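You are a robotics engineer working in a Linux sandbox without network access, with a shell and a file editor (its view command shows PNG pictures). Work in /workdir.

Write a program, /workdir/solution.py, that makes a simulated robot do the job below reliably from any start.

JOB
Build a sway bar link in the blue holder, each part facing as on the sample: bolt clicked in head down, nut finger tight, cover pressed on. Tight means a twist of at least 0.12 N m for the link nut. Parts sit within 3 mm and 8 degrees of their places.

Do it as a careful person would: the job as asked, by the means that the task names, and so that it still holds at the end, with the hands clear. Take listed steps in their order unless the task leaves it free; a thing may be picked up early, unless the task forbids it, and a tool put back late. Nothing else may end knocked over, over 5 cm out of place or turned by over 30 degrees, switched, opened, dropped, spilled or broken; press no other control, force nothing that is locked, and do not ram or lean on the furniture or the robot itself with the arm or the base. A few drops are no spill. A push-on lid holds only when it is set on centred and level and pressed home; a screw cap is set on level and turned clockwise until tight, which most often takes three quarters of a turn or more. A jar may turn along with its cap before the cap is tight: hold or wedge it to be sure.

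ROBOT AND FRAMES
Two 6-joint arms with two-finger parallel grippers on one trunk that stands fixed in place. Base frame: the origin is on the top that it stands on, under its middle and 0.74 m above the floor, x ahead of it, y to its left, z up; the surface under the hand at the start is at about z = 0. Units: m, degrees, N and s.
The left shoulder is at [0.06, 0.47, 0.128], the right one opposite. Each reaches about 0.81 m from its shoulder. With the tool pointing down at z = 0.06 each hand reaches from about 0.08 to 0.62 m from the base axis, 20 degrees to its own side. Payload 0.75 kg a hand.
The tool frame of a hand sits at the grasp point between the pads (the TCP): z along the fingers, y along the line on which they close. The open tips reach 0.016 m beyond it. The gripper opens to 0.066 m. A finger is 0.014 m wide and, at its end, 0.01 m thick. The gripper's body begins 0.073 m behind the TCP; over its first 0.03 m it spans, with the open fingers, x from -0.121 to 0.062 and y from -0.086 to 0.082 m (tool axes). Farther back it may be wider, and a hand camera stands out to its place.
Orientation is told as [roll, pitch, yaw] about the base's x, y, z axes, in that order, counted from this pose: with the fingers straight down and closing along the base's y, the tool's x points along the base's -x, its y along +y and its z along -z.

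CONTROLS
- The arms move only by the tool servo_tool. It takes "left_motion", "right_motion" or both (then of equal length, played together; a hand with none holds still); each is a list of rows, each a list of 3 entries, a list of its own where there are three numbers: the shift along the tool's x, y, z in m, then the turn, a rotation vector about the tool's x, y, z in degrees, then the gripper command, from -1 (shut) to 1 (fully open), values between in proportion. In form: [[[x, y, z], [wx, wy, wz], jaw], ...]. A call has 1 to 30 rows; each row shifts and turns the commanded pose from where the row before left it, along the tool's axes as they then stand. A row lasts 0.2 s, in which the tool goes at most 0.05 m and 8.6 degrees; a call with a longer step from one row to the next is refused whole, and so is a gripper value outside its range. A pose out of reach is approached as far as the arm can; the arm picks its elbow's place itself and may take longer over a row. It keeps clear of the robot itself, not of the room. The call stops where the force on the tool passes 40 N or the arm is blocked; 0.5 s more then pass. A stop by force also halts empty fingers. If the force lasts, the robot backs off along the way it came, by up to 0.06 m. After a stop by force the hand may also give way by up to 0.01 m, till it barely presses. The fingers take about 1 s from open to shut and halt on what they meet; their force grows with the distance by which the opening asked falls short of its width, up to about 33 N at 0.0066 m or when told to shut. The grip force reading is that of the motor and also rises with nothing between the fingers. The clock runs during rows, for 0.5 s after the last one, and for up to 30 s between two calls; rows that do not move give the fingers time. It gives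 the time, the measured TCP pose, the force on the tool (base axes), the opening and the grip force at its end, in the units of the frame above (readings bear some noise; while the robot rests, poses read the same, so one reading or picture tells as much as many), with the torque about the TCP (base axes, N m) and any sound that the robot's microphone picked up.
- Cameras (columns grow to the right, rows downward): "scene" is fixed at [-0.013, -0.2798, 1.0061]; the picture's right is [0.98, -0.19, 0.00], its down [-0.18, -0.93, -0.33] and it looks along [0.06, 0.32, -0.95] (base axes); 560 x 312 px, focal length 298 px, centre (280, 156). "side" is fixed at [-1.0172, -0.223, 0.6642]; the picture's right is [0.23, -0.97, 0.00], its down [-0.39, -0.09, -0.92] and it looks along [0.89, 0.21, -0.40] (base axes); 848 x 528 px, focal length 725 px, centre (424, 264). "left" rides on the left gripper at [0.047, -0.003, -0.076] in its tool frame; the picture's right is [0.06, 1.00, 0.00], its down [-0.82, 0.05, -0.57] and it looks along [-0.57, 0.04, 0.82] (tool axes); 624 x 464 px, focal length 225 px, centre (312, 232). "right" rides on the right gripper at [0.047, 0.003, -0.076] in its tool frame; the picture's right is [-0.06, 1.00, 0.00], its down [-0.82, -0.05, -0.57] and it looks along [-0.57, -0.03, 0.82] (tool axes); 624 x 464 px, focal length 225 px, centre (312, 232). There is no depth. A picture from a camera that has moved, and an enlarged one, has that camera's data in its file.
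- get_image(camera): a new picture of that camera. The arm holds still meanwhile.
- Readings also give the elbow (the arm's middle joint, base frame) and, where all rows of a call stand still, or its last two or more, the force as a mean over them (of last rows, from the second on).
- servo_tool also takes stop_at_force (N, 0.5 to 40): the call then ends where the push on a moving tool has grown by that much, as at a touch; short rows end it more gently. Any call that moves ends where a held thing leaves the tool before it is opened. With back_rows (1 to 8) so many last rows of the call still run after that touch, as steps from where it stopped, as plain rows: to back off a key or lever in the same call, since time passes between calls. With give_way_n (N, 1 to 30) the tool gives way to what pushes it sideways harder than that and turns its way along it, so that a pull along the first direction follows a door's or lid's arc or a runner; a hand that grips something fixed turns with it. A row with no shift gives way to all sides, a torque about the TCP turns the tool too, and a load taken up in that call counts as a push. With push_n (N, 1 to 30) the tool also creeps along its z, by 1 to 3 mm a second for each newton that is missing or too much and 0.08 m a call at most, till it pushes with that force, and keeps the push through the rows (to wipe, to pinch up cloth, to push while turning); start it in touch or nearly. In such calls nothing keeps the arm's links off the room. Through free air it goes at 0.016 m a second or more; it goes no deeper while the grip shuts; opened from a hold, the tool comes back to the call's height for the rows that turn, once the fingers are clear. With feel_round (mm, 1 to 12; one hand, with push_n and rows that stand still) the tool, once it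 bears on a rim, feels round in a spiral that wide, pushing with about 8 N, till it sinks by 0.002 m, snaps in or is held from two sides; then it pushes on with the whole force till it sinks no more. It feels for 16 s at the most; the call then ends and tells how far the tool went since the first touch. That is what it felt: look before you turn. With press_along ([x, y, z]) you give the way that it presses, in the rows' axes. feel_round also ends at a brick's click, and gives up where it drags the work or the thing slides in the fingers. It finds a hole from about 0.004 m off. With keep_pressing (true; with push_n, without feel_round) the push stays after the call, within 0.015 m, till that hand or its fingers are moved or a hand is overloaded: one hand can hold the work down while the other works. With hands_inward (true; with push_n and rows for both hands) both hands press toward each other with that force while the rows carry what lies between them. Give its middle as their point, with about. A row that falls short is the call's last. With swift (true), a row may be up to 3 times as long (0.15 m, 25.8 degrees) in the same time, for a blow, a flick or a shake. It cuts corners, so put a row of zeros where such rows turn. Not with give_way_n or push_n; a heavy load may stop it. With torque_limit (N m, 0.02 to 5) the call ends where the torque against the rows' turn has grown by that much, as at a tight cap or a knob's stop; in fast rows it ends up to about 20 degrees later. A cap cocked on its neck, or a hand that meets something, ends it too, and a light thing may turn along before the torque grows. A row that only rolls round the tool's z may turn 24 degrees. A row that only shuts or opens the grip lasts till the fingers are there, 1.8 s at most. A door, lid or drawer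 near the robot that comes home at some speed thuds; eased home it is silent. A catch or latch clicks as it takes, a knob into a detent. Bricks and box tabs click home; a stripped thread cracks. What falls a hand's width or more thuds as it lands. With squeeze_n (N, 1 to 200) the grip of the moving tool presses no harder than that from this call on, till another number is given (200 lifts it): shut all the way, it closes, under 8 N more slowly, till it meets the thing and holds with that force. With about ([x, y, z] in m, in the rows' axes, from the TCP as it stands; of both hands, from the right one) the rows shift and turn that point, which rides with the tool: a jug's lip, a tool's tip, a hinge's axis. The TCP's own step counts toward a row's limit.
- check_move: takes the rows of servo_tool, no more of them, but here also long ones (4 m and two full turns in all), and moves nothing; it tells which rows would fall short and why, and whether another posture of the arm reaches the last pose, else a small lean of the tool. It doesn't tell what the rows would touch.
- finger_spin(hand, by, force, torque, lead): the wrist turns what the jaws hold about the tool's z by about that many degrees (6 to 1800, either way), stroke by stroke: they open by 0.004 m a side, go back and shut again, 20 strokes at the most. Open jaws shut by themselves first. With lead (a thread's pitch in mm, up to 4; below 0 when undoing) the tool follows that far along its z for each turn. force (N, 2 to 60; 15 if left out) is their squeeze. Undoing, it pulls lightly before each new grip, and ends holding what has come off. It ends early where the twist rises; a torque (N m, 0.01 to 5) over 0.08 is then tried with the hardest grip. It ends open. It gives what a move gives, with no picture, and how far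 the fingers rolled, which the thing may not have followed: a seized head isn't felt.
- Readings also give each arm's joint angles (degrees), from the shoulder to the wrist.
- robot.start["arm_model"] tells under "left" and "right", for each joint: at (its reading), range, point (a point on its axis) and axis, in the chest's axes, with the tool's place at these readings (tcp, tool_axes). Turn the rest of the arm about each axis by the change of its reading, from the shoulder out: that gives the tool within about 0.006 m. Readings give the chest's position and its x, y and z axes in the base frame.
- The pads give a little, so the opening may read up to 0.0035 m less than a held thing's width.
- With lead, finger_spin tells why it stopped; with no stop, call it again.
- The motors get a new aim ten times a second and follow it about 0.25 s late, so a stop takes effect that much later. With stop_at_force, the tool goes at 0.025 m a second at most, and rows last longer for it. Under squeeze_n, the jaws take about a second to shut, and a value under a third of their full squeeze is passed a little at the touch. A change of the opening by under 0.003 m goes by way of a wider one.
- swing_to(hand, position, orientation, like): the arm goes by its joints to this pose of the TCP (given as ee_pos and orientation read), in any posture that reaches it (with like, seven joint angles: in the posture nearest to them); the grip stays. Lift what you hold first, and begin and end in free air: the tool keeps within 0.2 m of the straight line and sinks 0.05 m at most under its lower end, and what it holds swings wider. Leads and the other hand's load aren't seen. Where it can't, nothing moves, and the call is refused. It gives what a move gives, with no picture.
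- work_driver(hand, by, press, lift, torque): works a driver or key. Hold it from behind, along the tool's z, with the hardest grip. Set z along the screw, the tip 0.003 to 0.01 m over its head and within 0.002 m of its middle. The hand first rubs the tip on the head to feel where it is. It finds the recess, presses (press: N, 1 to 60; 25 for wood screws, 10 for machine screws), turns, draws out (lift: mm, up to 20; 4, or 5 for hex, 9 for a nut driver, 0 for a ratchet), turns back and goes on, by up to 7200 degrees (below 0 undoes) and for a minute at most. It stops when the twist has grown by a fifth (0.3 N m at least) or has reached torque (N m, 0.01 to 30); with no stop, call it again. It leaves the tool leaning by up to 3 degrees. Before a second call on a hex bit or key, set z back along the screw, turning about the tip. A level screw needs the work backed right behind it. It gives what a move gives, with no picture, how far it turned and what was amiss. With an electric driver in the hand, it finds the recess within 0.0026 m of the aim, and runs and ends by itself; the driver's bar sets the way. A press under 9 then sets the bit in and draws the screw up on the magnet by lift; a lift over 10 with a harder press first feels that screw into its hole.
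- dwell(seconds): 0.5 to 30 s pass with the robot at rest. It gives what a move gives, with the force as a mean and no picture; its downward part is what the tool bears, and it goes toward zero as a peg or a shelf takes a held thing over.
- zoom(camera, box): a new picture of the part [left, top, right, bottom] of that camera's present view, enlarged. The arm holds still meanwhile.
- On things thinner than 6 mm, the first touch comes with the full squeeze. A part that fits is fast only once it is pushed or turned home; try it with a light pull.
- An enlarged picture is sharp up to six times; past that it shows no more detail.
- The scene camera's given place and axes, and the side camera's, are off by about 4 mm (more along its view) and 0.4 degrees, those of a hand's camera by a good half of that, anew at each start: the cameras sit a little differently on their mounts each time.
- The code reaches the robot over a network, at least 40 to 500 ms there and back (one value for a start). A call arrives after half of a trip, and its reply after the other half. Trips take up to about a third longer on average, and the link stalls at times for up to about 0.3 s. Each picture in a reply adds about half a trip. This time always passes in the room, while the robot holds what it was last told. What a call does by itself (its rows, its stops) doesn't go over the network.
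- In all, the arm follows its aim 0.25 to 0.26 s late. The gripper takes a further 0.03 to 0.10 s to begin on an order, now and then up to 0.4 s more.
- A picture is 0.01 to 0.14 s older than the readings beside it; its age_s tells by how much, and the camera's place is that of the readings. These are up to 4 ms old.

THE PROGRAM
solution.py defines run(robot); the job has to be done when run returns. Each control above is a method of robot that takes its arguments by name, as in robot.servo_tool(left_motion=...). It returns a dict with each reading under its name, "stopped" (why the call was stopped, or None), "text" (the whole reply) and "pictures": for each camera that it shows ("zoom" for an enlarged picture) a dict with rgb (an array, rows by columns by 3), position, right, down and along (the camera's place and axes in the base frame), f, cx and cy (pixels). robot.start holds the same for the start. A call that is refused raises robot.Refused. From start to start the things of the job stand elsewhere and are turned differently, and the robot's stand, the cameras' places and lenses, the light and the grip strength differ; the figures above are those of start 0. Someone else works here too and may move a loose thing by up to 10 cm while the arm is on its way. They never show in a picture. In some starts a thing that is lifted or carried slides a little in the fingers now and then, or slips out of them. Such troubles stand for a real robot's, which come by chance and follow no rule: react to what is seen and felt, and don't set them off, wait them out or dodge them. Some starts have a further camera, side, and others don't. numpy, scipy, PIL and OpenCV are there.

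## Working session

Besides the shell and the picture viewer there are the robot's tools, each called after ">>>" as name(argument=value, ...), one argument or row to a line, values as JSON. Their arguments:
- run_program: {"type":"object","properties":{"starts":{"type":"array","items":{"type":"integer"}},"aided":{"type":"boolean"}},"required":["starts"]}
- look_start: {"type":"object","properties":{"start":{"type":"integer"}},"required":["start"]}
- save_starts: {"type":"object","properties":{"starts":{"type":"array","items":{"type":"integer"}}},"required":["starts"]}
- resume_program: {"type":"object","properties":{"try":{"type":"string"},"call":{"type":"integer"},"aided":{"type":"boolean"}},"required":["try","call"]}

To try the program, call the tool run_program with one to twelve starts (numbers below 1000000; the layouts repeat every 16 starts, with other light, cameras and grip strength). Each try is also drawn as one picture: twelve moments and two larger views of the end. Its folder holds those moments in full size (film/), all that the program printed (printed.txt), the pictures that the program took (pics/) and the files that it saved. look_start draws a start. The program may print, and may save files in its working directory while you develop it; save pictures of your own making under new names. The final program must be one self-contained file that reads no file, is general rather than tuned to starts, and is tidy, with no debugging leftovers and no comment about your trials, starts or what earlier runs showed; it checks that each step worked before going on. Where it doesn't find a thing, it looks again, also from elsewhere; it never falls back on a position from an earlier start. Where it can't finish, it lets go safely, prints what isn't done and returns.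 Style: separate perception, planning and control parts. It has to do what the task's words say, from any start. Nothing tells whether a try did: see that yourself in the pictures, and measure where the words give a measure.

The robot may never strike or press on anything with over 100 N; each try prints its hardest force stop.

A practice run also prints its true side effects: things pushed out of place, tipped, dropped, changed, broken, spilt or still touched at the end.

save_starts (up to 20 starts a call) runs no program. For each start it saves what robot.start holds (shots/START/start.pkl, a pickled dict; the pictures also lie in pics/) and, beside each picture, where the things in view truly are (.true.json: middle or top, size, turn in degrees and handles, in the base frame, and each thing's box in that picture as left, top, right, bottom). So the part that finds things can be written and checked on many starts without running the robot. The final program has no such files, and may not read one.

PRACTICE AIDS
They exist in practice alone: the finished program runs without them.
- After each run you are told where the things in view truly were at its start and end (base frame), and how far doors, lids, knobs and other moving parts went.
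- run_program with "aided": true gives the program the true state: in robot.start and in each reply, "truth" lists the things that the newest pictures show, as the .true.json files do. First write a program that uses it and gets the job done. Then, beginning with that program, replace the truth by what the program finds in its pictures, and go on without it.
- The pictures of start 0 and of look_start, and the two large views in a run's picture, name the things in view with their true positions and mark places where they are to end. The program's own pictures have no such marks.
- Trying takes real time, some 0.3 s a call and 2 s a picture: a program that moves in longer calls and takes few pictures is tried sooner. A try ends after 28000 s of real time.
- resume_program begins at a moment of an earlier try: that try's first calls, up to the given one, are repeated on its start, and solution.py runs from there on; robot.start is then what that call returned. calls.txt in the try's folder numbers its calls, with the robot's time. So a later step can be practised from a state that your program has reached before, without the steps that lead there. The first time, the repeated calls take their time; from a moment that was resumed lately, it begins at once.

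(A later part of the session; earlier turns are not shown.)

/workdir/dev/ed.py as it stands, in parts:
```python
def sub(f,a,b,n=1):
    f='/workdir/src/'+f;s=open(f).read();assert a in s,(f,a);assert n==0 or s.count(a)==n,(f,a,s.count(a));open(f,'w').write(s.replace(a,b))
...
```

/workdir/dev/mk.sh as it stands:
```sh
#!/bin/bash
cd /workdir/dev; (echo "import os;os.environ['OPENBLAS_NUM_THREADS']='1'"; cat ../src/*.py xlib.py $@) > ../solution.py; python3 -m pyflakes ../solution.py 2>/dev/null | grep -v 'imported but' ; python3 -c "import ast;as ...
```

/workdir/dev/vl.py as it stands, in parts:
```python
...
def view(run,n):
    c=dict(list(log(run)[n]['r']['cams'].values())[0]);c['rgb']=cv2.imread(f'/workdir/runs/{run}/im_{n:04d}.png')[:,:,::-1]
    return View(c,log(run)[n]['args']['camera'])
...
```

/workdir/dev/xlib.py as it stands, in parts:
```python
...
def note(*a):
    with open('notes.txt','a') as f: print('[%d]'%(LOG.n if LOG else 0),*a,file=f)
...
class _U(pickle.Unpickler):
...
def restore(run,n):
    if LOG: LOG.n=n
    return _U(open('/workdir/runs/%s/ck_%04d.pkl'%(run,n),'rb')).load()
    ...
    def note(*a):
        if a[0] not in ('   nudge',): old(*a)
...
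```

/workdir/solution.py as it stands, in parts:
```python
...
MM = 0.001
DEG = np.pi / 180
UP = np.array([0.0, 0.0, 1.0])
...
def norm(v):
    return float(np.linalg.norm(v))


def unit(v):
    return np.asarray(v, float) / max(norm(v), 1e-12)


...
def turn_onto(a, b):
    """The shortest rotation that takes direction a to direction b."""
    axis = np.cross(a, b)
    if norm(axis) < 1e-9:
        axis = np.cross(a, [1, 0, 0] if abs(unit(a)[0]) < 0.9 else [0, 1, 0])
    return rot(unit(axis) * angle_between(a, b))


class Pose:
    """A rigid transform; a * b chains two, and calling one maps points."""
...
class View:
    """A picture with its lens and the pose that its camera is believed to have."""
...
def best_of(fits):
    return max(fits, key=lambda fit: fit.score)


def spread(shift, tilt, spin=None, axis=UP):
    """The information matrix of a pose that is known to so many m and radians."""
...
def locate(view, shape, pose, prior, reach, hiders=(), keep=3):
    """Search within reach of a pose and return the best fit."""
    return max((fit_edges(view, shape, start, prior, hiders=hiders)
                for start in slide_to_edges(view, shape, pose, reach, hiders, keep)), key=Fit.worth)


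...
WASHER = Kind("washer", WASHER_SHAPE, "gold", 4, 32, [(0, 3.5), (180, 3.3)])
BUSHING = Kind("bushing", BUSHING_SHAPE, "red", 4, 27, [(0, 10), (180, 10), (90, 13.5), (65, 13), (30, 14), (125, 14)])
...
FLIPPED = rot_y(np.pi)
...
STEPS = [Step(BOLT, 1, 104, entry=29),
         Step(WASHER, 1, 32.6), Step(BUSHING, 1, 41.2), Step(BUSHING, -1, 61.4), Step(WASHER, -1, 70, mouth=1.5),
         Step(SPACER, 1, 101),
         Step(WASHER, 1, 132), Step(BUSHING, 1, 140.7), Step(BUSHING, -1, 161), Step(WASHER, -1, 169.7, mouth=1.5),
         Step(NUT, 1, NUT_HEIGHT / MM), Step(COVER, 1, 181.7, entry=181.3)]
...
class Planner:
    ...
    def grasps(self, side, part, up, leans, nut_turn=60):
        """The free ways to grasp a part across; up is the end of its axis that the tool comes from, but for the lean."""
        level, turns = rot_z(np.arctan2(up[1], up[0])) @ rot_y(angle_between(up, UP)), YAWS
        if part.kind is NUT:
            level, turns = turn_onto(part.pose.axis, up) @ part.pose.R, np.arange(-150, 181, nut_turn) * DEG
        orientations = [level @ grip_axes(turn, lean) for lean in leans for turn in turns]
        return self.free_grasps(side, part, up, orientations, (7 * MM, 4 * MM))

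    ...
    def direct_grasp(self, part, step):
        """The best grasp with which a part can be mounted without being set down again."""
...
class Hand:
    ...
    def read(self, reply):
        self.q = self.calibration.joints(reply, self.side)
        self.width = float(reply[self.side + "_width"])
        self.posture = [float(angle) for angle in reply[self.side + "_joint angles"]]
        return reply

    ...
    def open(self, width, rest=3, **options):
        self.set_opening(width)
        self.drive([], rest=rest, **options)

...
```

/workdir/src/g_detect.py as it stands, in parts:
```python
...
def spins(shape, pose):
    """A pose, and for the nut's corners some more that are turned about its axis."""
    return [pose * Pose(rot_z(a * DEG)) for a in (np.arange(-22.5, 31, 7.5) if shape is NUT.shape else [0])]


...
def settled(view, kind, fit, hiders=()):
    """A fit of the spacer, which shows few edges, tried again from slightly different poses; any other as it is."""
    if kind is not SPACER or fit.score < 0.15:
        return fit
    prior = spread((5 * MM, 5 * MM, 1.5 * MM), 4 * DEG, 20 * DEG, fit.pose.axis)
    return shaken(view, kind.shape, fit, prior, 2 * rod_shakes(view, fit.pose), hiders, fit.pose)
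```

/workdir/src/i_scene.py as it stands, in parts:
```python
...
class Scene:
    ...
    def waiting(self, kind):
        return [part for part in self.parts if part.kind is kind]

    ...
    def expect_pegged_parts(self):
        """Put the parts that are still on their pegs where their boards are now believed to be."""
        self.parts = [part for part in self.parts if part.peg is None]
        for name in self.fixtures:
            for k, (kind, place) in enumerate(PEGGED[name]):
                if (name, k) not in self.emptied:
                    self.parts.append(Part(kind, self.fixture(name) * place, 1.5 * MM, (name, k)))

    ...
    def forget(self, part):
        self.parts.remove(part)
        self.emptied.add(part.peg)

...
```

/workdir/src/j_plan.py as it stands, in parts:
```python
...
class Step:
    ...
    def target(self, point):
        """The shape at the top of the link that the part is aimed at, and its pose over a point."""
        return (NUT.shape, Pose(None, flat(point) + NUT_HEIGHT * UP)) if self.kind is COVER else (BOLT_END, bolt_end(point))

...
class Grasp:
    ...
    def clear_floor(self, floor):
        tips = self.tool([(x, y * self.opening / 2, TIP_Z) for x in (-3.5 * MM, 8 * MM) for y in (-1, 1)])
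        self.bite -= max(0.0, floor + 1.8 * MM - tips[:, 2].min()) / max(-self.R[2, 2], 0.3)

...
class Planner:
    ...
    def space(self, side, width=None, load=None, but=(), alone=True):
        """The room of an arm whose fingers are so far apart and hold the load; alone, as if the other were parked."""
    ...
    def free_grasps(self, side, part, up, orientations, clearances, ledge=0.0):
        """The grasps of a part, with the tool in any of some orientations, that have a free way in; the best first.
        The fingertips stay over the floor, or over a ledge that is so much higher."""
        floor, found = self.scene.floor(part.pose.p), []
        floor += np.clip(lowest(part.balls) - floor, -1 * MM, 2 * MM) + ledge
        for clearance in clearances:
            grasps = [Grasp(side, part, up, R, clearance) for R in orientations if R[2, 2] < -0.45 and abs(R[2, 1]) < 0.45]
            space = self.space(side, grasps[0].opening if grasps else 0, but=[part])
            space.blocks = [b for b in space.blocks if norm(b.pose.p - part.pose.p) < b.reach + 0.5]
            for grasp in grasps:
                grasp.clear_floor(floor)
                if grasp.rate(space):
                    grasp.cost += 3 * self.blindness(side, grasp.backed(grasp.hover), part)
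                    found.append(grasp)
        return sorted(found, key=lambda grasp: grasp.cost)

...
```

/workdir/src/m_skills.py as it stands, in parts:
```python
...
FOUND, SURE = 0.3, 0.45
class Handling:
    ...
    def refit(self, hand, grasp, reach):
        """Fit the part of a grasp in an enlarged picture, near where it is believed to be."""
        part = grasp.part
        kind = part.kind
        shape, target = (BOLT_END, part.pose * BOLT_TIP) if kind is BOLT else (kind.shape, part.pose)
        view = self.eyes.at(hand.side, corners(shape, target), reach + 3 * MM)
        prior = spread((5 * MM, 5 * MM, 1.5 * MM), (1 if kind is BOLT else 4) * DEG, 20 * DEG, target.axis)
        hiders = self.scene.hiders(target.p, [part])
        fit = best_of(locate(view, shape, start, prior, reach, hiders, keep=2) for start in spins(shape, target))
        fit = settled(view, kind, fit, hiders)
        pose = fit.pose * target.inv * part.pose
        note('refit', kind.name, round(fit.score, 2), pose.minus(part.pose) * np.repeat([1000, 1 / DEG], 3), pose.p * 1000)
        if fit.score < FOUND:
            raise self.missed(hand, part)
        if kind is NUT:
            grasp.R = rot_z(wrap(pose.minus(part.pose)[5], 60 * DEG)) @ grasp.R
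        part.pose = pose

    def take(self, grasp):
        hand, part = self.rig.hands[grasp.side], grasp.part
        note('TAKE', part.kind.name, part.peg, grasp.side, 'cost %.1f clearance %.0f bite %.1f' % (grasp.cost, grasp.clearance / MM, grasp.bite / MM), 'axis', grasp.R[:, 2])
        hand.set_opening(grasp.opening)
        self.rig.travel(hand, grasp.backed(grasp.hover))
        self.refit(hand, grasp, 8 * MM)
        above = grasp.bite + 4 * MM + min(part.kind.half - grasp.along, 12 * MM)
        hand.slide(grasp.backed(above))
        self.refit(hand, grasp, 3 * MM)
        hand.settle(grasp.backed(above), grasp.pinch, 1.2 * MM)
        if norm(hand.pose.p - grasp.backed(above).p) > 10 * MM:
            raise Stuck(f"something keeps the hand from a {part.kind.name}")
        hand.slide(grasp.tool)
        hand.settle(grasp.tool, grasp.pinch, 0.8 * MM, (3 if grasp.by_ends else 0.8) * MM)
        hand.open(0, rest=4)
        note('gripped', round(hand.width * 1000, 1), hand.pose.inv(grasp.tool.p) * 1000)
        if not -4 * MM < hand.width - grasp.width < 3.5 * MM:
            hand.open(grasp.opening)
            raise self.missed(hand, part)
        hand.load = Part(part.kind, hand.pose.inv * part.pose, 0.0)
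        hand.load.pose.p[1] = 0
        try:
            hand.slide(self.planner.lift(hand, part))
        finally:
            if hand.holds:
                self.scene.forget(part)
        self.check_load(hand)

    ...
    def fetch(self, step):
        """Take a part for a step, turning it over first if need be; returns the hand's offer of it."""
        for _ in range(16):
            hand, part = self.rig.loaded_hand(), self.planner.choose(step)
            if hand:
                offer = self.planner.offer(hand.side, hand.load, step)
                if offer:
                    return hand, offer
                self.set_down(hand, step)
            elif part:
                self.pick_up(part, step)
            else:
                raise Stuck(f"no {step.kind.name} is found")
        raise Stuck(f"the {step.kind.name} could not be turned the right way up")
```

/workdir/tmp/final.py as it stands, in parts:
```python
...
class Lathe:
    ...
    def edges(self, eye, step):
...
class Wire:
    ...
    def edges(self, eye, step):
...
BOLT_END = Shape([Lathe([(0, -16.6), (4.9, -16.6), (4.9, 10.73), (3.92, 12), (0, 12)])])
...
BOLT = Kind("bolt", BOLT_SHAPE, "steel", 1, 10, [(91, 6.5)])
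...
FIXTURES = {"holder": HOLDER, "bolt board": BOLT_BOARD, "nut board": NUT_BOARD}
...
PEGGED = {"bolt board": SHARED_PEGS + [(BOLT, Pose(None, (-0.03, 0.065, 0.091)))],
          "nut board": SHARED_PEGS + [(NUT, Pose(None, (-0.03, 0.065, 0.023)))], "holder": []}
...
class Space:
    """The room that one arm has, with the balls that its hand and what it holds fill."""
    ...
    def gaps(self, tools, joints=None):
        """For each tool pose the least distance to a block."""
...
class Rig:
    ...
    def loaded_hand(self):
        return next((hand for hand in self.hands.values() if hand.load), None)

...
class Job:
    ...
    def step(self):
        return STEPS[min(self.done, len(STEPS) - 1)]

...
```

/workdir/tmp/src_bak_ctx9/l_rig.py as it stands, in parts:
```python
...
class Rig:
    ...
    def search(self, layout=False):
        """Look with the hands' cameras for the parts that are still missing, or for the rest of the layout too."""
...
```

```bash
cd /workdir; grep -n -A22 "^def locate\|^def shaken\|^def depth_shakes\|^def settled\|^def best_of\|^def spins\|^def slide_to_edges\|^def spread" src/*.py | cut -d- -f3- | cut -c1-170 | grep -v '^$' | head -170; grep -n -B1 -A8 "def worth" src/c_fit.py
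```

```text
src/c_fit.py:66:def best_of(fits):
    return max(fits, key=lambda fit: fit.score)
src/c_fit.py:70:def spread(shift, tilt, spin=None, axis=UP):
    """The information matrix of a pose that is known to so many m and radians."""
    information = np.zeros((6, 6))
    information[:3, :3] = np.diag(1 / np.broadcast_to(shift, 3) ** 2)
    along = np.outer(axis, axis)
    information[3:, 3:] = (np.eye(3) - along) / tilt ** 2 + along / (spin or tilt) ** 2
    return information
def pinned(point, pose, shift):
    """The information matrix of a pose of which one point is known to so many m."""
    slope = np.c_[np.eye(3), -np.cross(np.eye(3), point - pose.p)]
    return slope.T @ slope / shift ** 2
def visible_edges(view, shape, pose, hiders=(), spacing=5):
    """Points on the edges that the view shows of a shape, with their pixels and normals there."""
    step = spacing * view.pixel_size(pose((shape.low + shape.high) / 2))
    points, tangents = shape.edges(pose.inv(view.pose.p), min(step, shape.size / 25))
    points, tangents = pose(points), tangents @ pose.R.T
    keep = view.shows(points)
    for hider in hiders:
        keep &= ~hider(points, view.pose.p)
src/c_fit.py:173:def slide_to_edges(view, shape, pose, reach, hiders=(), keep=3):
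    """The best places for a shape when it is slid across the picture by up to reach (m)."""
    points, uv, normals = visible_edges(view, shape, pose, hiders, spacing=7)
    if len(points) < 12:
        return [pose]
    middle = points.mean(0)
    scale = view.pixel_size(middle)
    shrink = float(np.clip(shape.size / scale / 130, 1, 4))
    low, high = (np.clip(x, 0, view.size).astype(int) for x in (uv.min(0) - reach / scale - 16, uv.max(0) + reach / scale + 16))
    patch = view.tone[low[1]:high[1], low[0]:high[0]]
    small = cv2.resize(patch, None, fx=1 / shrink, fy=1 / shrink, interpolation=cv2.INTER_AREA)
    small = cv2.GaussianBlur(small, (0, 0), 0.7)
    gx, gy = (cv2.Sobel(small, cv2.CV_32F, *d) / 8 for d in ((1, 0), (0, 1)))
    span = int(reach / scale / shrink) + 1
    total = np.zeros((2 * span + 1, 2 * span + 1), np.float32)
    sector = np.round(np.arctan2(normals[:, 1], normals[:, 0]) / (np.pi / 8)).astype(int) % 8
    for k in np.unique(sector):
        c, s = np.cos(k * np.pi / 8), np.sin(k * np.pi / 8)
        across = np.linalg.norm(gx * c + gy * s, axis=2) - np.linalg.norm(gy * c - gx * s, axis=2)
        across = np.maximum(across, 0)
        layer = cv2.GaussianBlur(across / (across + 1.5 * EDGE_CONTRAST), (0, 0), 1.0)
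        layer = np.pad(layer.astype(np.float32), span + 1)
        for u, v in ((uv[sector == k] - low) / shrink).astype(int) + 1:
src/c_fit.py:202:def locate(view, shape, pose, prior, reach, hiders=(), keep=3):
    """Search within reach of a pose and return the best fit."""
    return max((fit_edges(view, shape, start, prior, hiders=hiders)
                for start in slide_to_edges(view, shape, pose, reach, hiders, keep)), key=Fit.worth)
src/c_fit.py:208:def shaken(view, shape, fit, prior, steps, hiders=(), anchor=None):
    """The best of a fit and those begun some steps away, which may free it of a shadow's or a highlight's edge."""
    for step in steps:
        fit = max(fit, fit_edges(view, shape, fit.pose.nudged(step), prior, hiders=hiders, anchor=anchor), key=Fit.worth)
    return fit
src/c_fit.py:215:def depth_shakes(view, pose, share=0.025):
    return [np.r_[sign * share * (pose.p - view.pose.p), 0, 0, 0] for sign in (1, -1)]
def turn_shakes(angle):
    return [sign * angle * np.eye(6)[k] for k in (3, 4) for sign in (1, -1)]
def rod_shakes(view, pose):
    """Steps for a long part: turning either way across its axis, along it, and toward the camera or away."""
    sight_line = unit(pose.p - view.pose.p)
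    across = unit(np.cross(pose.axis, sight_line))
    steps = ([np.r_[0, 0, 0, 4 * DEG * axis] for axis in (np.cross(pose.axis, across), across)]
             + [np.r_[shift, 0, 0, 0] for shift in (4 * MM * pose.axis, 2.5 * MM * sight_line)])
    return [sign * step for step in steps for sign in (1, -1)]
src/g_detect.py:216:def spins(shape, pose):
    """A pose, and for the nut's corners some more that are turned about its axis."""
    return [pose * Pose(rot_z(a * DEG)) for a in (np.arange(-22.5, 31, 7.5) if shape is NUT.shape else [0])]
def fit_held(view, shape, pose, hiders=()):
    """Fit a part that the fingers hold, near a pose."""
    prior = spread(3 * MM, (1 if shape is BOLT_END else 5) * DEG, 20 * DEG, pose.axis)
    return best_of(locate(view, shape, start, prior, 4 * MM, hiders, keep=2) for start in spins(shape, pose))
def fit_swivelled(view, kind, pose, pivot, hiders=()):
    """Fit a part that may have slid in the fingers and turned by any angle about the line between them."""
    def attempt(start):
        return locate(view, kind.shape, start, spread(5 * MM, 10 * DEG, 20 * DEG, start.axis), 9 * MM, hiders, keep=1)
    angles = np.arange(0, 180 if kind is NUT else 360, 15) * DEG
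    fits = [attempt(pivot * Pose(rot_y(angle)) * pivot.inv * pose) for angle in angles]
    return best_of(fit_held(view, kind.shape, fit.pose, hiders) for fit in sorted(fits, key=lambda fit: -fit.score)[:3])
def fit_head(view, pose, reach):
    """Fit the bolt to an enlarged picture of its head, with its other end staying where the pose has it."""
    pivot, head = pose(BOLT_TIP.p), -0.079 * UP
src/g_detect.py:266:def settled(view, kind, fit, hiders=()):
    """A fit of the spacer, which shows few edges, tried again from slightly different poses; any other as it is."""
    if kind is not SPACER or fit.score < 0.15:
        return fit
    prior = spread((5 * MM, 5 * MM, 1.5 * MM), 4 * DEG, 20 * DEG, fit.pose.axis)
    return shaken(view, kind.shape, fit, prior, 2 * rod_shakes(view, fit.pose), hiders, fit.pose)
61-
62:    def worth(self):
63-        return self.score * np.sqrt(self.count)
64-
65-
66-def best_of(fits):
67-    return max(fits, key=lambda fit: fit.score)
68-
69-
70-def spread(shift, tilt, spin=None, axis=UP):
```

```bash
cd /workdir; cat > tmp/t5.py <<'E'
import sys,json,glob,re;sys.path.insert(0,'/workdir')
from solution import *
np.set_printoptions(precision=1,suppress=True)
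sc={}
for f in glob.glob('runs/05[5-9]*/notes.txt')+glob.glob('runs/06*/notes.txt'):
    for l in open(f):
        m=re.search(r'refit (\w+) ([\d.]+)',l)
        if m: sc.setdefault(m[1],[]).append(float(m[2]))
for k,v in sc.items(): print(k,len(v),np.percentile(v,[0,1,3,10,50])*100,(np.array(v)<0.45).sum(),(np.array(v)<0.55).sum())
def load(d,i):
    j=json.load(open(f'/workdir/runs/{d}/pics/{i:03d}_zoom.json'));j['rgb']=cv2.imread(f'/workdir/runs/{d}/pics/{i:03d}_zoom.png')[:,:,::-1]
    return View(j)
for i,reach,true in ((446,8,(236.4,-222.1,19.5)),(449,3,(233.4,-219.4,20)),(467,8,(236.9,-226.5,17.8)),(469,3,(234.5,-223.5,18.4))):
    v=load('066_start266',i);true=np.array(true)*MM
    for d in (3,5,7,9,-5,-8):
        R=turn_onto(-UP,unit(np.array([2.3,-3.4,-56.9])))@FLIPPED
        pose=Pose(R,true-d*MM*unit(true-v.pose.p))
        prior = spread((5 * MM, 5 * MM, 1.5 * MM), 4 * DEG, 20 * DEG, pose.axis)
        f=locate(v,WASHER.shape,pose,prior,reach*MM,(),keep=2)
        s=unit(f.pose.p-v.pose.p)
        g=best_of(locate(v,WASHER.shape,Pose(pose.R,f.pose.p+e*MM*s),prior,3*MM,(),keep=1) for e in (-10,-5,5,10))
        print(i,d,round(f.score,2),(f.pose.p-true)*1000,round(g.score,2),(g.pose.p-true)*1000)
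E
timeout 200 python3 tmp/t5.py
```

```text
cover 104 [ 3.   3.9 41.  65.  73. ] 4 4
bolt 106 [32.  40.5 50.4 60.  66. ] 2 6
washer 322 [56.  58.2 61.6 63.  70. ] 0 0
bushing 356 [52.  54.6 57.  59.  67. ] 0 4
spacer 118 [48.  50.3 54.  55.  62. ] 0 6
nut 89 [27.  42.  46.6 50.  60. ] 2 23
446 3 0.63 [-0.1 -0.1  0. ] 0.63 [-0.1 -0.1  0.1]
446 5 0.63 [-0.1 -0.1  0.1] 0.63 [-0.1 -0.1  0.1]
446 7 0.29 [-1.2 -2.1  5.9] 0.63 [-0.1 -0.1  0. ]
446 9 0.26 [-1.6 -3.2  7.8] 0.63 [-0. -0. -0.]
446 -5 0.63 [-0.  -0.  -0.1] 0.63 [-0.1 -0.1  0.1]
446 -8 0.34 [ 1.2  0.6 -3.6] 0.63 [-0.1 -0.1  0. ]
449 3 0.59 [-0.1 -0.  -0. ] 0.59 [-0.  -0.  -0.1]
449 5 0.35 [-0.5 -1.   2. ] 0.59 [-0. -0. -0.]
449 7 0.24 [-1.2 -3.1  4.9] 0.59 [-0.  -0.  -0.1]
449 9 0.22 [-2.5 -4.8  7.3] 0.6 [-0. -0. -0.]
449 -5 0.59 [-0.  -0.  -0.1] 0.59 [-0.  -0.  -0.1]
449 -8 0.29 [ 1.6  1.  -4.2] 0.59 [-0. -0. -0.]
467 3 0.7 [0.  0.  0.1] 0.7 [ 0.   0.1 -0.1]
467 5 0.7 [0.  0.  0.1] 0.7 [ 0.   0.1 -0.1]
467 7 0.28 [ 0.4 -1.9  4.1] 0.7 [0. 0. 0.]
467 9 0.24 [ 1.  -3.5  8.6] 0.7 [0. 0. 0.]
467 -5 0.7 [ 0.   0.1 -0.1] 0.7 [ 0.   0.1 -0.1]
467 -8 0.37 [ 0.3  0.8 -3.1] 0.7 [0. 0. 0.]
469 3 0.67 [0.  0.  0.1] 0.67 [0.  0.1 0. ]
469 5 0.24 [ 0.4 -1.9  2.1] 0.67 [0.  0.1 0. ]
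469 7 0.21 [ 1.2 -3.8  6. ] 0.67 [0.  0.1 0. ]
469 9 0.23 [ 1.3 -4.2  6.8] 0.67 [0.  0.  0.1]
469 -5 0.67 [0.  0.1 0. ] 0.67 [0.  0.1 0. ]
469 -8 0.29 [ 0.4  1.9 -3.5] 0.67 [0.  0.  0.1]
```

```bash
cd /workdir; grep -n -A12 "^class Block" src/h_space.py; grep -n -A32 "^class Space" src/h_space.py; grep -n "without_floors\|FLOORS\|emptied\|\.forget(" src/*.py | cut -c1-170; cat dev/ed.py; sed -n 214,226p src/g_detect.py; grep -n "FOUND, SURE" src/*.py
```

```text
7:class Block:
8-    """A box, or with two half sizes (radius, half length) a cylinder, that is kept clear of by a berth."""
9-
10-    def __init__(self, pose, half, berth=0.0, name=""):
11-        self.pose, self.half, self.berth, self.name = pose, np.array(half, float), berth, name
12-        self.reach = norm(self.half) + berth
13-
14-    def distance(self, points):
15-        q = np.abs((points - self.pose.p) @ self.pose.R)
16-        if len(self.half) == 2:
17-            q = np.stack([np.hypot(q[..., 0], q[..., 1]), q[..., 2]], -1)
18-        q = q - self.half
19-        return np.linalg.norm(np.maximum(q, 0), axis=-1) + np.minimum(q.max(-1), 0) - self.berth
100:class Space:
101-    """The room that one arm has, with the balls that its hand and what it holds fill."""
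102-
103-    def __init__(self, side, blocks, balls):
104-        self.side, self.blocks, self.balls = side, blocks, balls
105-
106-    def without_floors(self):
107-        return Space(self.side, [block for block in self.blocks if block.name not in FLOORS], self.balls)
108-
109-    def gaps(self, tools, joints=None):
110-        """For each tool pose the least distance to a block."""
111-        balls = np.array([placed(self.balls, tool) for tool in tools])
112-        if joints is not None:
113-            balls = np.concatenate([balls, [arm_balls(self.side, q) for q in joints]], 1)
114-        centres, radii = balls[..., :3], balls[..., 3]
115-        least = np.full(len(tools), 0.05)
116-        for block in self.blocks:
117-            near = np.linalg.norm(centres - block.pose.p, axis=-1) < block.reach + radii + 0.05
118-            if near.any():
119-                np.minimum.at(least, near.nonzero()[0], block.distance(centres[near]) - radii[near])
120-        return least
121-
122-    def leeways(self, tools):
123-        """For each tool pose about how far the hand is from where the robot refuses poses to guard the arm's foot."""
124-        balls = np.array([placed(self.balls, tool) for tool in tools])
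125-        distances = np.linalg.norm(balls[..., :3] - flat(SHOULDER[self.side]) - 0.06 * UP, axis=-1)
126-        return (distances - balls[..., 3]).min(1) - 0.11
127-
128-    def gap(self, tools):
129-        """The least distance along some tool poses; below zero where the arm cannot take one of them."""
130-        joints = [self.reach(tool) for tool in tools]
131-        return -1.0 if any(q is None for q in joints) else float(self.gaps(tools, joints).min())
132-
src/h_space.py:106:    def without_floors(self):
src/h_space.py:107:        return Space(self.side, [block for block in self.blocks if block.name not in FLOORS], self.balls)
src/i_scene.py:7:FLOORS = {"table", *FIXTURES}
src/i_scene.py:31:        self.fixtures, self.emptied = set(), set()
src/i_scene.py:42:                 if kind is not BOLT and (name, k) not in self.emptied]
src/i_scene.py:89:        return [block for block in self.blocks([part]) if block.name not in (*FLOORS, "peg")
src/i_scene.py:151:                if (name, k) not in self.emptied:
src/i_scene.py:166:        self.emptied.add(part.peg)
src/i_scene.py:183:                    self.forget(part)
src/i_scene.py:234:                        self.forget(part)
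src/j_plan.py:166:            room = min(space.without_floors().gap(way[::2]), 14 * MM) + 0.8 * self.clearance
src/j_plan.py:334:        space, start = self.space(hand.side, load=hand.load, but=[part]).without_floors(), hand.pose
src/j_plan.py:373:                         and space.without_floors().gap([tool.moved(rise * UP) for rise in (0, 0.02, 0.045)]) > 10 * MM]
src/m_skills.py:20:            self.scene.forget(part)
src/m_skills.py:77:                self.scene.forget(part)
def sub(f,a,b,n=1):
    f='/workdir/src/'+f;s=open(f).read();assert a in s,(f,a);assert n==0 or s.count(a)==n,(f,a,s.count(a));open(f,'w').write(s.replace(a,b))
def redef(f,start,new,end=None):
    """replace from the line starting with `start` up to the next def/class at the same or lower indent"""
    import re
    f='/workdir/src/'+f;s=open(f).read();assert s.count(start)==1,(f,start,s.count(start));i=s.index(start);ind=len(start)-len(start.lstrip())
    m=re.search(r'\n\n+(?= {0,%d}\S)'%ind,s[i:]);j=i+m.start()+1 if m else len(s)
    open(f,'w').write(s[:i]+new.lstrip('\n')+s[j:])


def spins(shape, pose):
    """A pose, and for the nut's corners some more that are turned about its axis."""
    return [pose * Pose(rot_z(a * DEG)) for a in (np.arange(-22.5, 31, 7.5) if shape is NUT.shape else [0])]


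def fit_held(view, shape, pose, hiders=()):
    """Fit a part that the fingers hold, near a pose."""
    prior = spread(3 * MM, (1 if shape is BOLT_END else 5) * DEG, 20 * DEG, pose.axis)
    return best_of(locate(view, shape, start, prior, 4 * MM, hiders, keep=2) for start in spins(shape, pose))


src/m_skills.py:7:FOUND, SURE = 0.3, 0.45
```

```bash
cd /workdir/dev; python3 - <<'E'
from ed import *
sub('g_detect.py','''def fit_held(view, shape, pose, hiders=()):''','''def fit_waiting(view, shape, pose, reach, hiders=()):
    """Fit a part that waits to be grasped, near a pose; if it is not clearly there, also nearer and farther off."""
    prior = spread((5 * MM, 5 * MM, 1.5 * MM), (1 if shape is BOLT_END else 4) * DEG, 20 * DEG, pose.axis)
    fit = best_of(locate(view, shape, start, prior, reach, hiders, keep=2) for start in spins(shape, pose))
    if fit.score < SURE:
        sight_line = unit(fit.pose.p - view.pose.p)
        places = [Pose(pose.R, fit.pose.p + depth * MM * sight_line) for depth in (-10, -5, 5, 10)]
        other = best_of(locate(view, shape, start, prior, 3 * MM, hiders, keep=1)
                        for place in places for start in spins(shape, place))
        note('   depth search', round(fit.score, 2), round(other.score, 2), (other.pose.p - fit.pose.p) * 1000)
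        if other.score > max(SURE, fit.score + 0.15):
            return other
    return fit


def fit_held(view, shape, pose, hiders=()):''')
sub('m_skills.py','''FOUND, SURE = 0.3, 0.45


''','''
''')
sub('m_skills.py','''        prior = spread((5 * MM, 5 * MM, 1.5 * MM), (1 if kind is BOLT else 4) * DEG, 20 * DEG, target.axis)
        hiders = self.scene.hiders(target.p, [part])
        fit = best_of(locate(view, shape, start, prior, reach, hiders, keep=2) for start in spins(shape, target))
        fit = settled(view, kind, fit, hiders)
''','''        hiders = self.scene.hiders(target.p, [part])
        fit = settled(view, kind, fit_waiting(view, shape, target, reach, hiders), hiders)
''')
sub('m_skills.py','''            if hand.holds:
                self.scene.forget(part)
''','''            if hand.holds:
                self.scene.note_taken(part)
''')
sub('m_skills.py','''        """Take a part for a step, turning it over first if need be; returns the hand's offer of it."""
''','''        """Take a part for a step, turning it over first if need be; returns the hand's offer of it."""
        if not self.scene.waiting(step.kind) and self.rig.loaded_hand() is None:
            self.scene.recall_pegged_parts(step.kind)
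''')
sub('i_scene.py','self.fixtures, self.emptied = set(), set()','self.fixtures, self.emptied, self.taken_from = set(), set(), set()')
sub('i_scene.py','''        self.emptied.add(part.peg)
''','''        self.emptied.add(part.peg)

    def note_taken(self, part):
        self.forget(part)
        self.taken_from.add(part.peg)

    def recall_pegged_parts(self, kind):
        """Believe again in the parts of a kind that were given up on their pegs though no hand took them."""
        pegs = {(name, k) for name in self.fixtures for k, (own, _) in enumerate(PEGGED[name]) if own is kind}
        self.emptied -= pegs - self.taken_from
        self.expect_pegged_parts()
''')
sub('j_plan.py','''            for grasp in grasps:
                grasp.clear_floor(floor)
''','''            plates = Space(side, [b for b in space.blocks if b.name in FIXTURES and floor < 5 * MM], space.balls)
            for grasp in grasps:
                grasp.clear_floor(floor)
''')
sub('j_plan.py','''                    found.append(grasp)
''','''                    grasp.cost += max(0.0, 1 - plates.gaps([grasp.tool])[0] / (5 * MM))
                    found.append(grasp)
''')
sub('j_plan.py','''        The fingertips stay over the floor, or over a ledge that is so much higher."""''','''        The fingertips stay over the floor, or over a ledge that is so much higher, and rather off the plates' edges."""''')
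E
sed -n 1,14p ../src/c_fit.py; sed -n 1,10p ../src/m_skills.py; cat vl.py | head -30; grep -n -A14 "def checkpoint" xlib.py; ls ../runs/067_start256/ck_* | head -5
```

```text
# ======================================================================
# Perception: pictures, and fitting a model's edges to them
# ======================================================================

EDGE_CONTRAST = 0.2


class View:
    """A picture with its lens and the pose that its camera is believed to have."""

    def __init__(self, picture, source=None):
        self.source, self.q = source, None


# ======================================================================
# Control: taking parts and setting them down
# ======================================================================


class Handling:
    """Picks parts up, keeps track of them in the hand, and sets them down."""

import pickle,glob,sys,json,time
import os
for _f in sorted(os.listdir('/workdir/src')):
    if _f.endswith('.py'): exec(compile(open('/workdir/src/'+_f).read(),_f,'exec'))
from mont import mont
np.set_printoptions(precision=2,suppress=True,linewidth=200)
_L={}
def log(run):
    if run not in _L: _L[run]={e['n']:e for e in pickle.load(open(f'/workdir/runs/{run}/log.pkl','rb'))}
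    return _L[run]
def view(run,n):
    c=dict(list(log(run)[n]['r']['cams'].values())[0]);c['rgb']=cv2.imread(f'/workdir/runs/{run}/im_{n:04d}.png')[:,:,::-1]
    return View(c,log(run)[n]['args']['camera'])
def draw(v,items,k=2,crop=True,hiders=()):
    im=cv2.resize(v.rgb[:,:,::-1],None,fx=k,fy=k,interpolation=cv2.INTER_CUBIC);U=[]
    for sh,po in items:
        P,uv,n=visible_edges(v,sh,po,hiders);U.append(uv)
        for u in uv: cv2.circle(im,tuple(int(round((x*k-0.5)*16)) for x in u),14,(0,255,0),-1,cv2.LINE_AA,4)
    if crop and len(np.vstack(U)):
        U=np.vstack(U)*k;c=(U.min(0)+U.max(0))/2;r=max((U.max(0)-U.min(0)).max()*0.58,30)
        im=cv2.getRectSubPix(im,(int(2*r),int(2*r)),tuple(map(float,c)))
    return im
def shapefit(make,x0,obs,free,prior=None,sc=(5,3,2,1.5,1.2,1.2)):
    """obs: list of [view,pose]; make(dict)->Shape"""
    x=dict(x0)
    for s in sc:
        sh=make(x);Js=[];n=len(free);rows=[]
        for i,o in enumerate(obs):
            v,po=o[:2];P,uv,nr=visible_edges(v,sh,po,spacing=3);f,w=find_edges(v,uv,nr,s)
            J=np.zeros((len(P),n+6*len(obs)));J[:,n+6*i:n+6*i+6]=edge_jacobian(v,P,nr,po.p)
33:def checkpoint(obj,tag=''):
34-    def slim(v): v.blurred={}
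35-    for v in getattr(obj,'rig',obj).eyes.lenses.values(): slim(v)
36-    with open('ck_%04d.pkl'%LOG.n,'wb') as f: _P(f).dump(obj)
37-    note('CHECKPOINT',tag,'t=%.0f'%LOG.clock);LOG.save()
38-def restore(run,n):
39-    if LOG: LOG.n=n
40-    return _U(open('/workdir/runs/%s/ck_%04d.pkl'%(run,n),'rb')).load()
41-def run(robot):
42-    global LOG
43-    LOG=L=Log(robot);pickle.dump(robot.start,open('start.pkl','wb'))
44-    try: main(L)
45-    except KeyError as e: note(traceback.format_exc());print('KeyError',e)
46-    except Exception: note(traceback.format_exc());print(traceback.format_exc()[-500:])
47-    finally: L.save()
../runs/067_start256/ck_0047.pkl
../runs/067_start256/ck_0066.pkl
../runs/067_start256/ck_0080.pkl
../runs/067_start256/ck_0126.pkl
../runs/067_start256/ck_0139.pkl
```

```bash
cd /workdir/dev; python3 - <<'E'
from ed import *
sub('c_fit.py','EDGE_CONTRAST = 0.2\n','EDGE_CONTRAST = 0.2\nFOUND, SURE = 0.3, 0.45\n')
sub('m_skills.py','''# ======================================================================


class Handling''','''# ======================================================================

class Handling''') if False else None
E
sed -n 1,32p xlib.py | cut -c1-200; grep -n CHECKPOINT ../runs/067_start256/notes.txt | head; ./mk.sh y5.py; cp ../solution.py ../tmp/devsol.py; cd ..; python3 dev/final.py; diff tmp/solution_066.py solution.py
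```

```text
import time,pickle,os,sys,traceback,io
np.set_printoptions(precision=2,suppress=True,linewidth=200)
class Log:
    def __init__(s,robot): s.r=robot;s.L=[];s.start=robot.start;s.Refused=robot.Refused;s.n=0;s.tag=None;s.truth=robot.start.get('truth');s.clock=0
    def __getattr__(s,n):
        def f(**k):
            t=time.time();s.n+=1
            try: r=getattr(s.r,n)(**k)
            except s.Refused as e: note('REFUSED',n,e);raise
            e={kk:v for kk,v in r.items() if kk!='pictures'}
            e['cams']={c:{kk:v for kk,v in p.items() if kk!='rgb'} for c,p in r.get('pictures',{}).items()}
            for c,p in r.get('pictures',{}).items(): cv2.imwrite('im_%04d.png'%s.n,p['rgb'][:,:,::-1])
            if r.get('truth'): s.truth=r['truth']
            s.clock=r.get('clock',s.clock)
            s.L.append(dict(n=s.n,fn=n,args=k,r=e,wall=time.time()-t,t0=t,tag=s.tag))
            return r
        return f
    def save(s): pickle.dump(s.L,open('log.pkl','wb'))
LOG=None
def note(*a):
    with open('notes.txt','a') as f: print('[%d]'%(LOG.n if LOG else 0),*a,file=f)
def _named(): return {k:v for k,v in globals().items() if isinstance(v,(Kind,Shape,type)) and (not isinstance(v,type) or v.__module__==__name__)}
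class _P(pickle.Pickler):
    def persistent_id(s,o):
        if o is LOG: return 'LOG'
        if isinstance(o,(Kind,Shape,type)):
            for k,v in _named().items():
                if v is o: return k
class _U(pickle.Unpickler):
    def persistent_load(s,k): return globals()[k]
32:[47] CHECKPOINT bearings t=106
43:[66] CHECKPOINT step 0 t=155
53:[80] CHECKPOINT held bolt t=181
79:[126] CHECKPOINT step 1 t=261
88:[139] CHECKPOINT held washer t=278
102:[158] CHECKPOINT step 2 t=308
133:[192] CHECKPOINT held bushing t=358
149:[218] CHECKPOINT step 3 t=399
158:[229] CHECKPOINT held bushing t=414
173:[251] CHECKPOINT step 4 t=448
2920 lines; longest 130
unused: []
unused local edges ['eye']
unused imports []
long []
329a330
> FOUND, SURE = 0.3, 0.45
1084a1086,1099
> def fit_waiting(view, shape, pose, reach, hiders=()):
>     """Fit a part that waits to be grasped, near a pose; if it is not clearly there, also nearer and farther off."""
>     prior = spread((5 * MM, 5 * MM, 1.5 * MM), (1 if shape is BOLT_END else 4) * DEG, 20 * DEG, pose.axis)
>     fit = best_of(locate(view, shape, start, prior, reach, hiders, keep=2) for start in spins(shape, pose))
>     if fit.score < SURE:
>         sight_line = unit(fit.pose.p - view.pose.p)
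>         places = [Pose(pose.R, fit.pose.p + depth * MM * sight_line) for depth in (-10, -5, 5, 10)]
>         other = best_of(locate(view, shape, start, prior, 3 * MM, hiders, keep=1)
>                         for place in places for start in spins(shape, place))
>         if other.score > max(SURE, fit.score + 0.15):
>             return other
>     return fit
> 
> 
1370c1385
<         self.fixtures, self.emptied = set(), set()
---
>         self.fixtures, self.emptied, self.taken_from = set(), set(), set()
1505a1521,1530
>     def note_taken(self, part):
>         self.forget(part)
>         self.taken_from.add(part.peg)
> 
>     def recall_pegged_parts(self, kind):
>         """Believe again in the parts of a kind that were given up on their pegs though no hand took them."""
>         pegs = {(name, k) for name in self.fixtures for k, (own, _) in enumerate(PEGGED[name]) if own is kind}
>         self.emptied -= pegs - self.taken_from
>         self.expect_pegged_parts()
> 
1824c1849
<         The fingertips stay over the floor, or over a ledge that is so much higher."""
---
>         The fingertips stay over the floor, or over a ledge that is so much higher, and rather off the plates' edges."""
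1830a1856
>             plates = Space(side, [b for b in space.blocks if b.name in FIXTURES and floor < 5 * MM], space.balls)
1834a1861
>                     grasp.cost += max(0.0, 1 - plates.gaps([grasp.tool])[0] / (5 * MM))
2390,2391d2416
< FOUND, SURE = 0.3, 0.45
< 
2422d2446
<         prior = spread((5 * MM, 5 * MM, 1.5 * MM), (1 if kind is BOLT else 4) * DEG, 20 * DEG, target.axis)
2424,2425c2448
<         fit = best_of(locate(view, shape, start, prior, reach, hiders, keep=2) for start in spins(shape, target))
<         fit = settled(view, kind, fit, hiders)
---
>         fit = settled(view, kind, fit_waiting(view, shape, target, reach, hiders), hiders)
2456c2479
<                 self.scene.forget(part)
---
>                 self.scene.note_taken(part)
2554a2578,2579
>         if not self.scene.waiting(step.kind) and self.rig.loaded_hand() is None:
>             self.scene.recall_pegged_parts(step.kind)
```

```bash
cd /workdir; cat > tmp/t6.py <<'E'
import json
exec(open('/workdir/tmp/devsol.py').read())
note=lambda *a:None
def load(d,i):
    j=json.load(open(f'/workdir/runs/{d}/pics/{i:03d}_zoom.json'));j['rgb']=cv2.imread(f'/workdir/runs/{d}/pics/{i:03d}_zoom.png')[:,:,::-1]
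    return View(j)
for i,reach,true in ((446,8,(236.4,-222.1,19.5)),(469,3,(234.5,-223.5,18.4))):
    v=load('066_start266',i);true=np.array(true)*MM
    for d in (0,7,11):
        pose=Pose(turn_onto(-UP,unit(np.array([2.3,-3.4,-56.9])))@FLIPPED,true+d*MM*UP)
        f=fit_waiting(v,WASHER.shape,pose,reach*MM);print(i,d,round(f.score,2),(f.pose.p-true)*1000)
job=restore('067_start256',158);sc=job.scene;pl=job.rig.planner;sc.taken_from=set(sc.emptied)
for h in job.rig.hands.values(): h.may_reach=lambda p:True
part=min(sc.waiting(BUSHING),key=lambda p:norm(p.pose.p-[0.058,-0.18,0.01]));part.pose=Pose(None,(0.0583,-0.1827,0.0104));part.doubt=1.5*MM
t=time.time();g=pl.direct_grasp(part,STEPS[2]);print(g.side,g.cost,g.R[:,2],g.R[:,1],time.time()-t)
sp=pl.space(g.side,g.opening,but=[part]);pt=Space(g.side,[b for b in sp.blocks if b.name in FIXTURES],sp.balls)
print('gap to plates',pt.gaps([g.tool])*1000)
for g in pl.grasps('right',part,UP,[10*DEG])[:8]: print('  ',round(g.cost,2),g.R[:,2],pt.gaps([g.tool])*1000)
w=sc.waiting(WASHER);print([p.peg for p in w])
for p in list(w): sc.forget(p)
sc.recall_pegged_parts(WASHER);print([p.peg for p in sc.waiting(WASHER)], sc.taken_from)
E
cd tmp; timeout 100 python3 t6.py; cd ..; python3 -c "import solution"; head -c 300 solution.py; grep -c "note(" solution.py
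```

```text
446 0 0.63 [-0.05 -0.04 -0.01]
446 7 0.63 [-0.08 -0.07  0.08]
446 11 0.63 [-0.06 -0.06  0.03]
469 0 0.67 [0.03 0.05 0.05]
469 7 0.67 [0.03 0.03 0.08]
469 11 0.67 [0.03 0.04 0.07]
right 0.5681265156730997 [-0.06  0.16 -0.98] [-0.94 -0.34  0.  ] 0.3170185089111328
gap to plates [8.]
   0.57 [-0.06  0.16 -0.98] [8.]
   0.62 [-0.09  0.15 -0.98] [7.08]
   0.67 [-0.03  0.17 -0.98] [4.32]
   0.99 [-0.11  0.13 -0.98] [3.54]
   1.02 [-0.03  0.17 -0.98] [4.32]
   1.05 [-0.06  0.16 -0.98] [8.]
   1.1 [-0.09  0.15 -0.98] [7.08]
   1.23 [ 0.    0.17 -0.98] [1.45]
[('nut board', 2), ('bolt board', 1), ('bolt board', 2)]
[('bolt board', 1), ('bolt board', 2), ('nut board', 2)] {None, ('bolt board', 3), ('nut board', 1)}
"""Builds a sway bar link in the blue holder: bolt, washers, bushings, spacer, nut and cover.

Perception fits models of the parts and fixtures to the edges in the cameras' pictures, and learns from them where
the hands truly are. Planning chooses grasps, postures and free ways. Control moves the ar0
```

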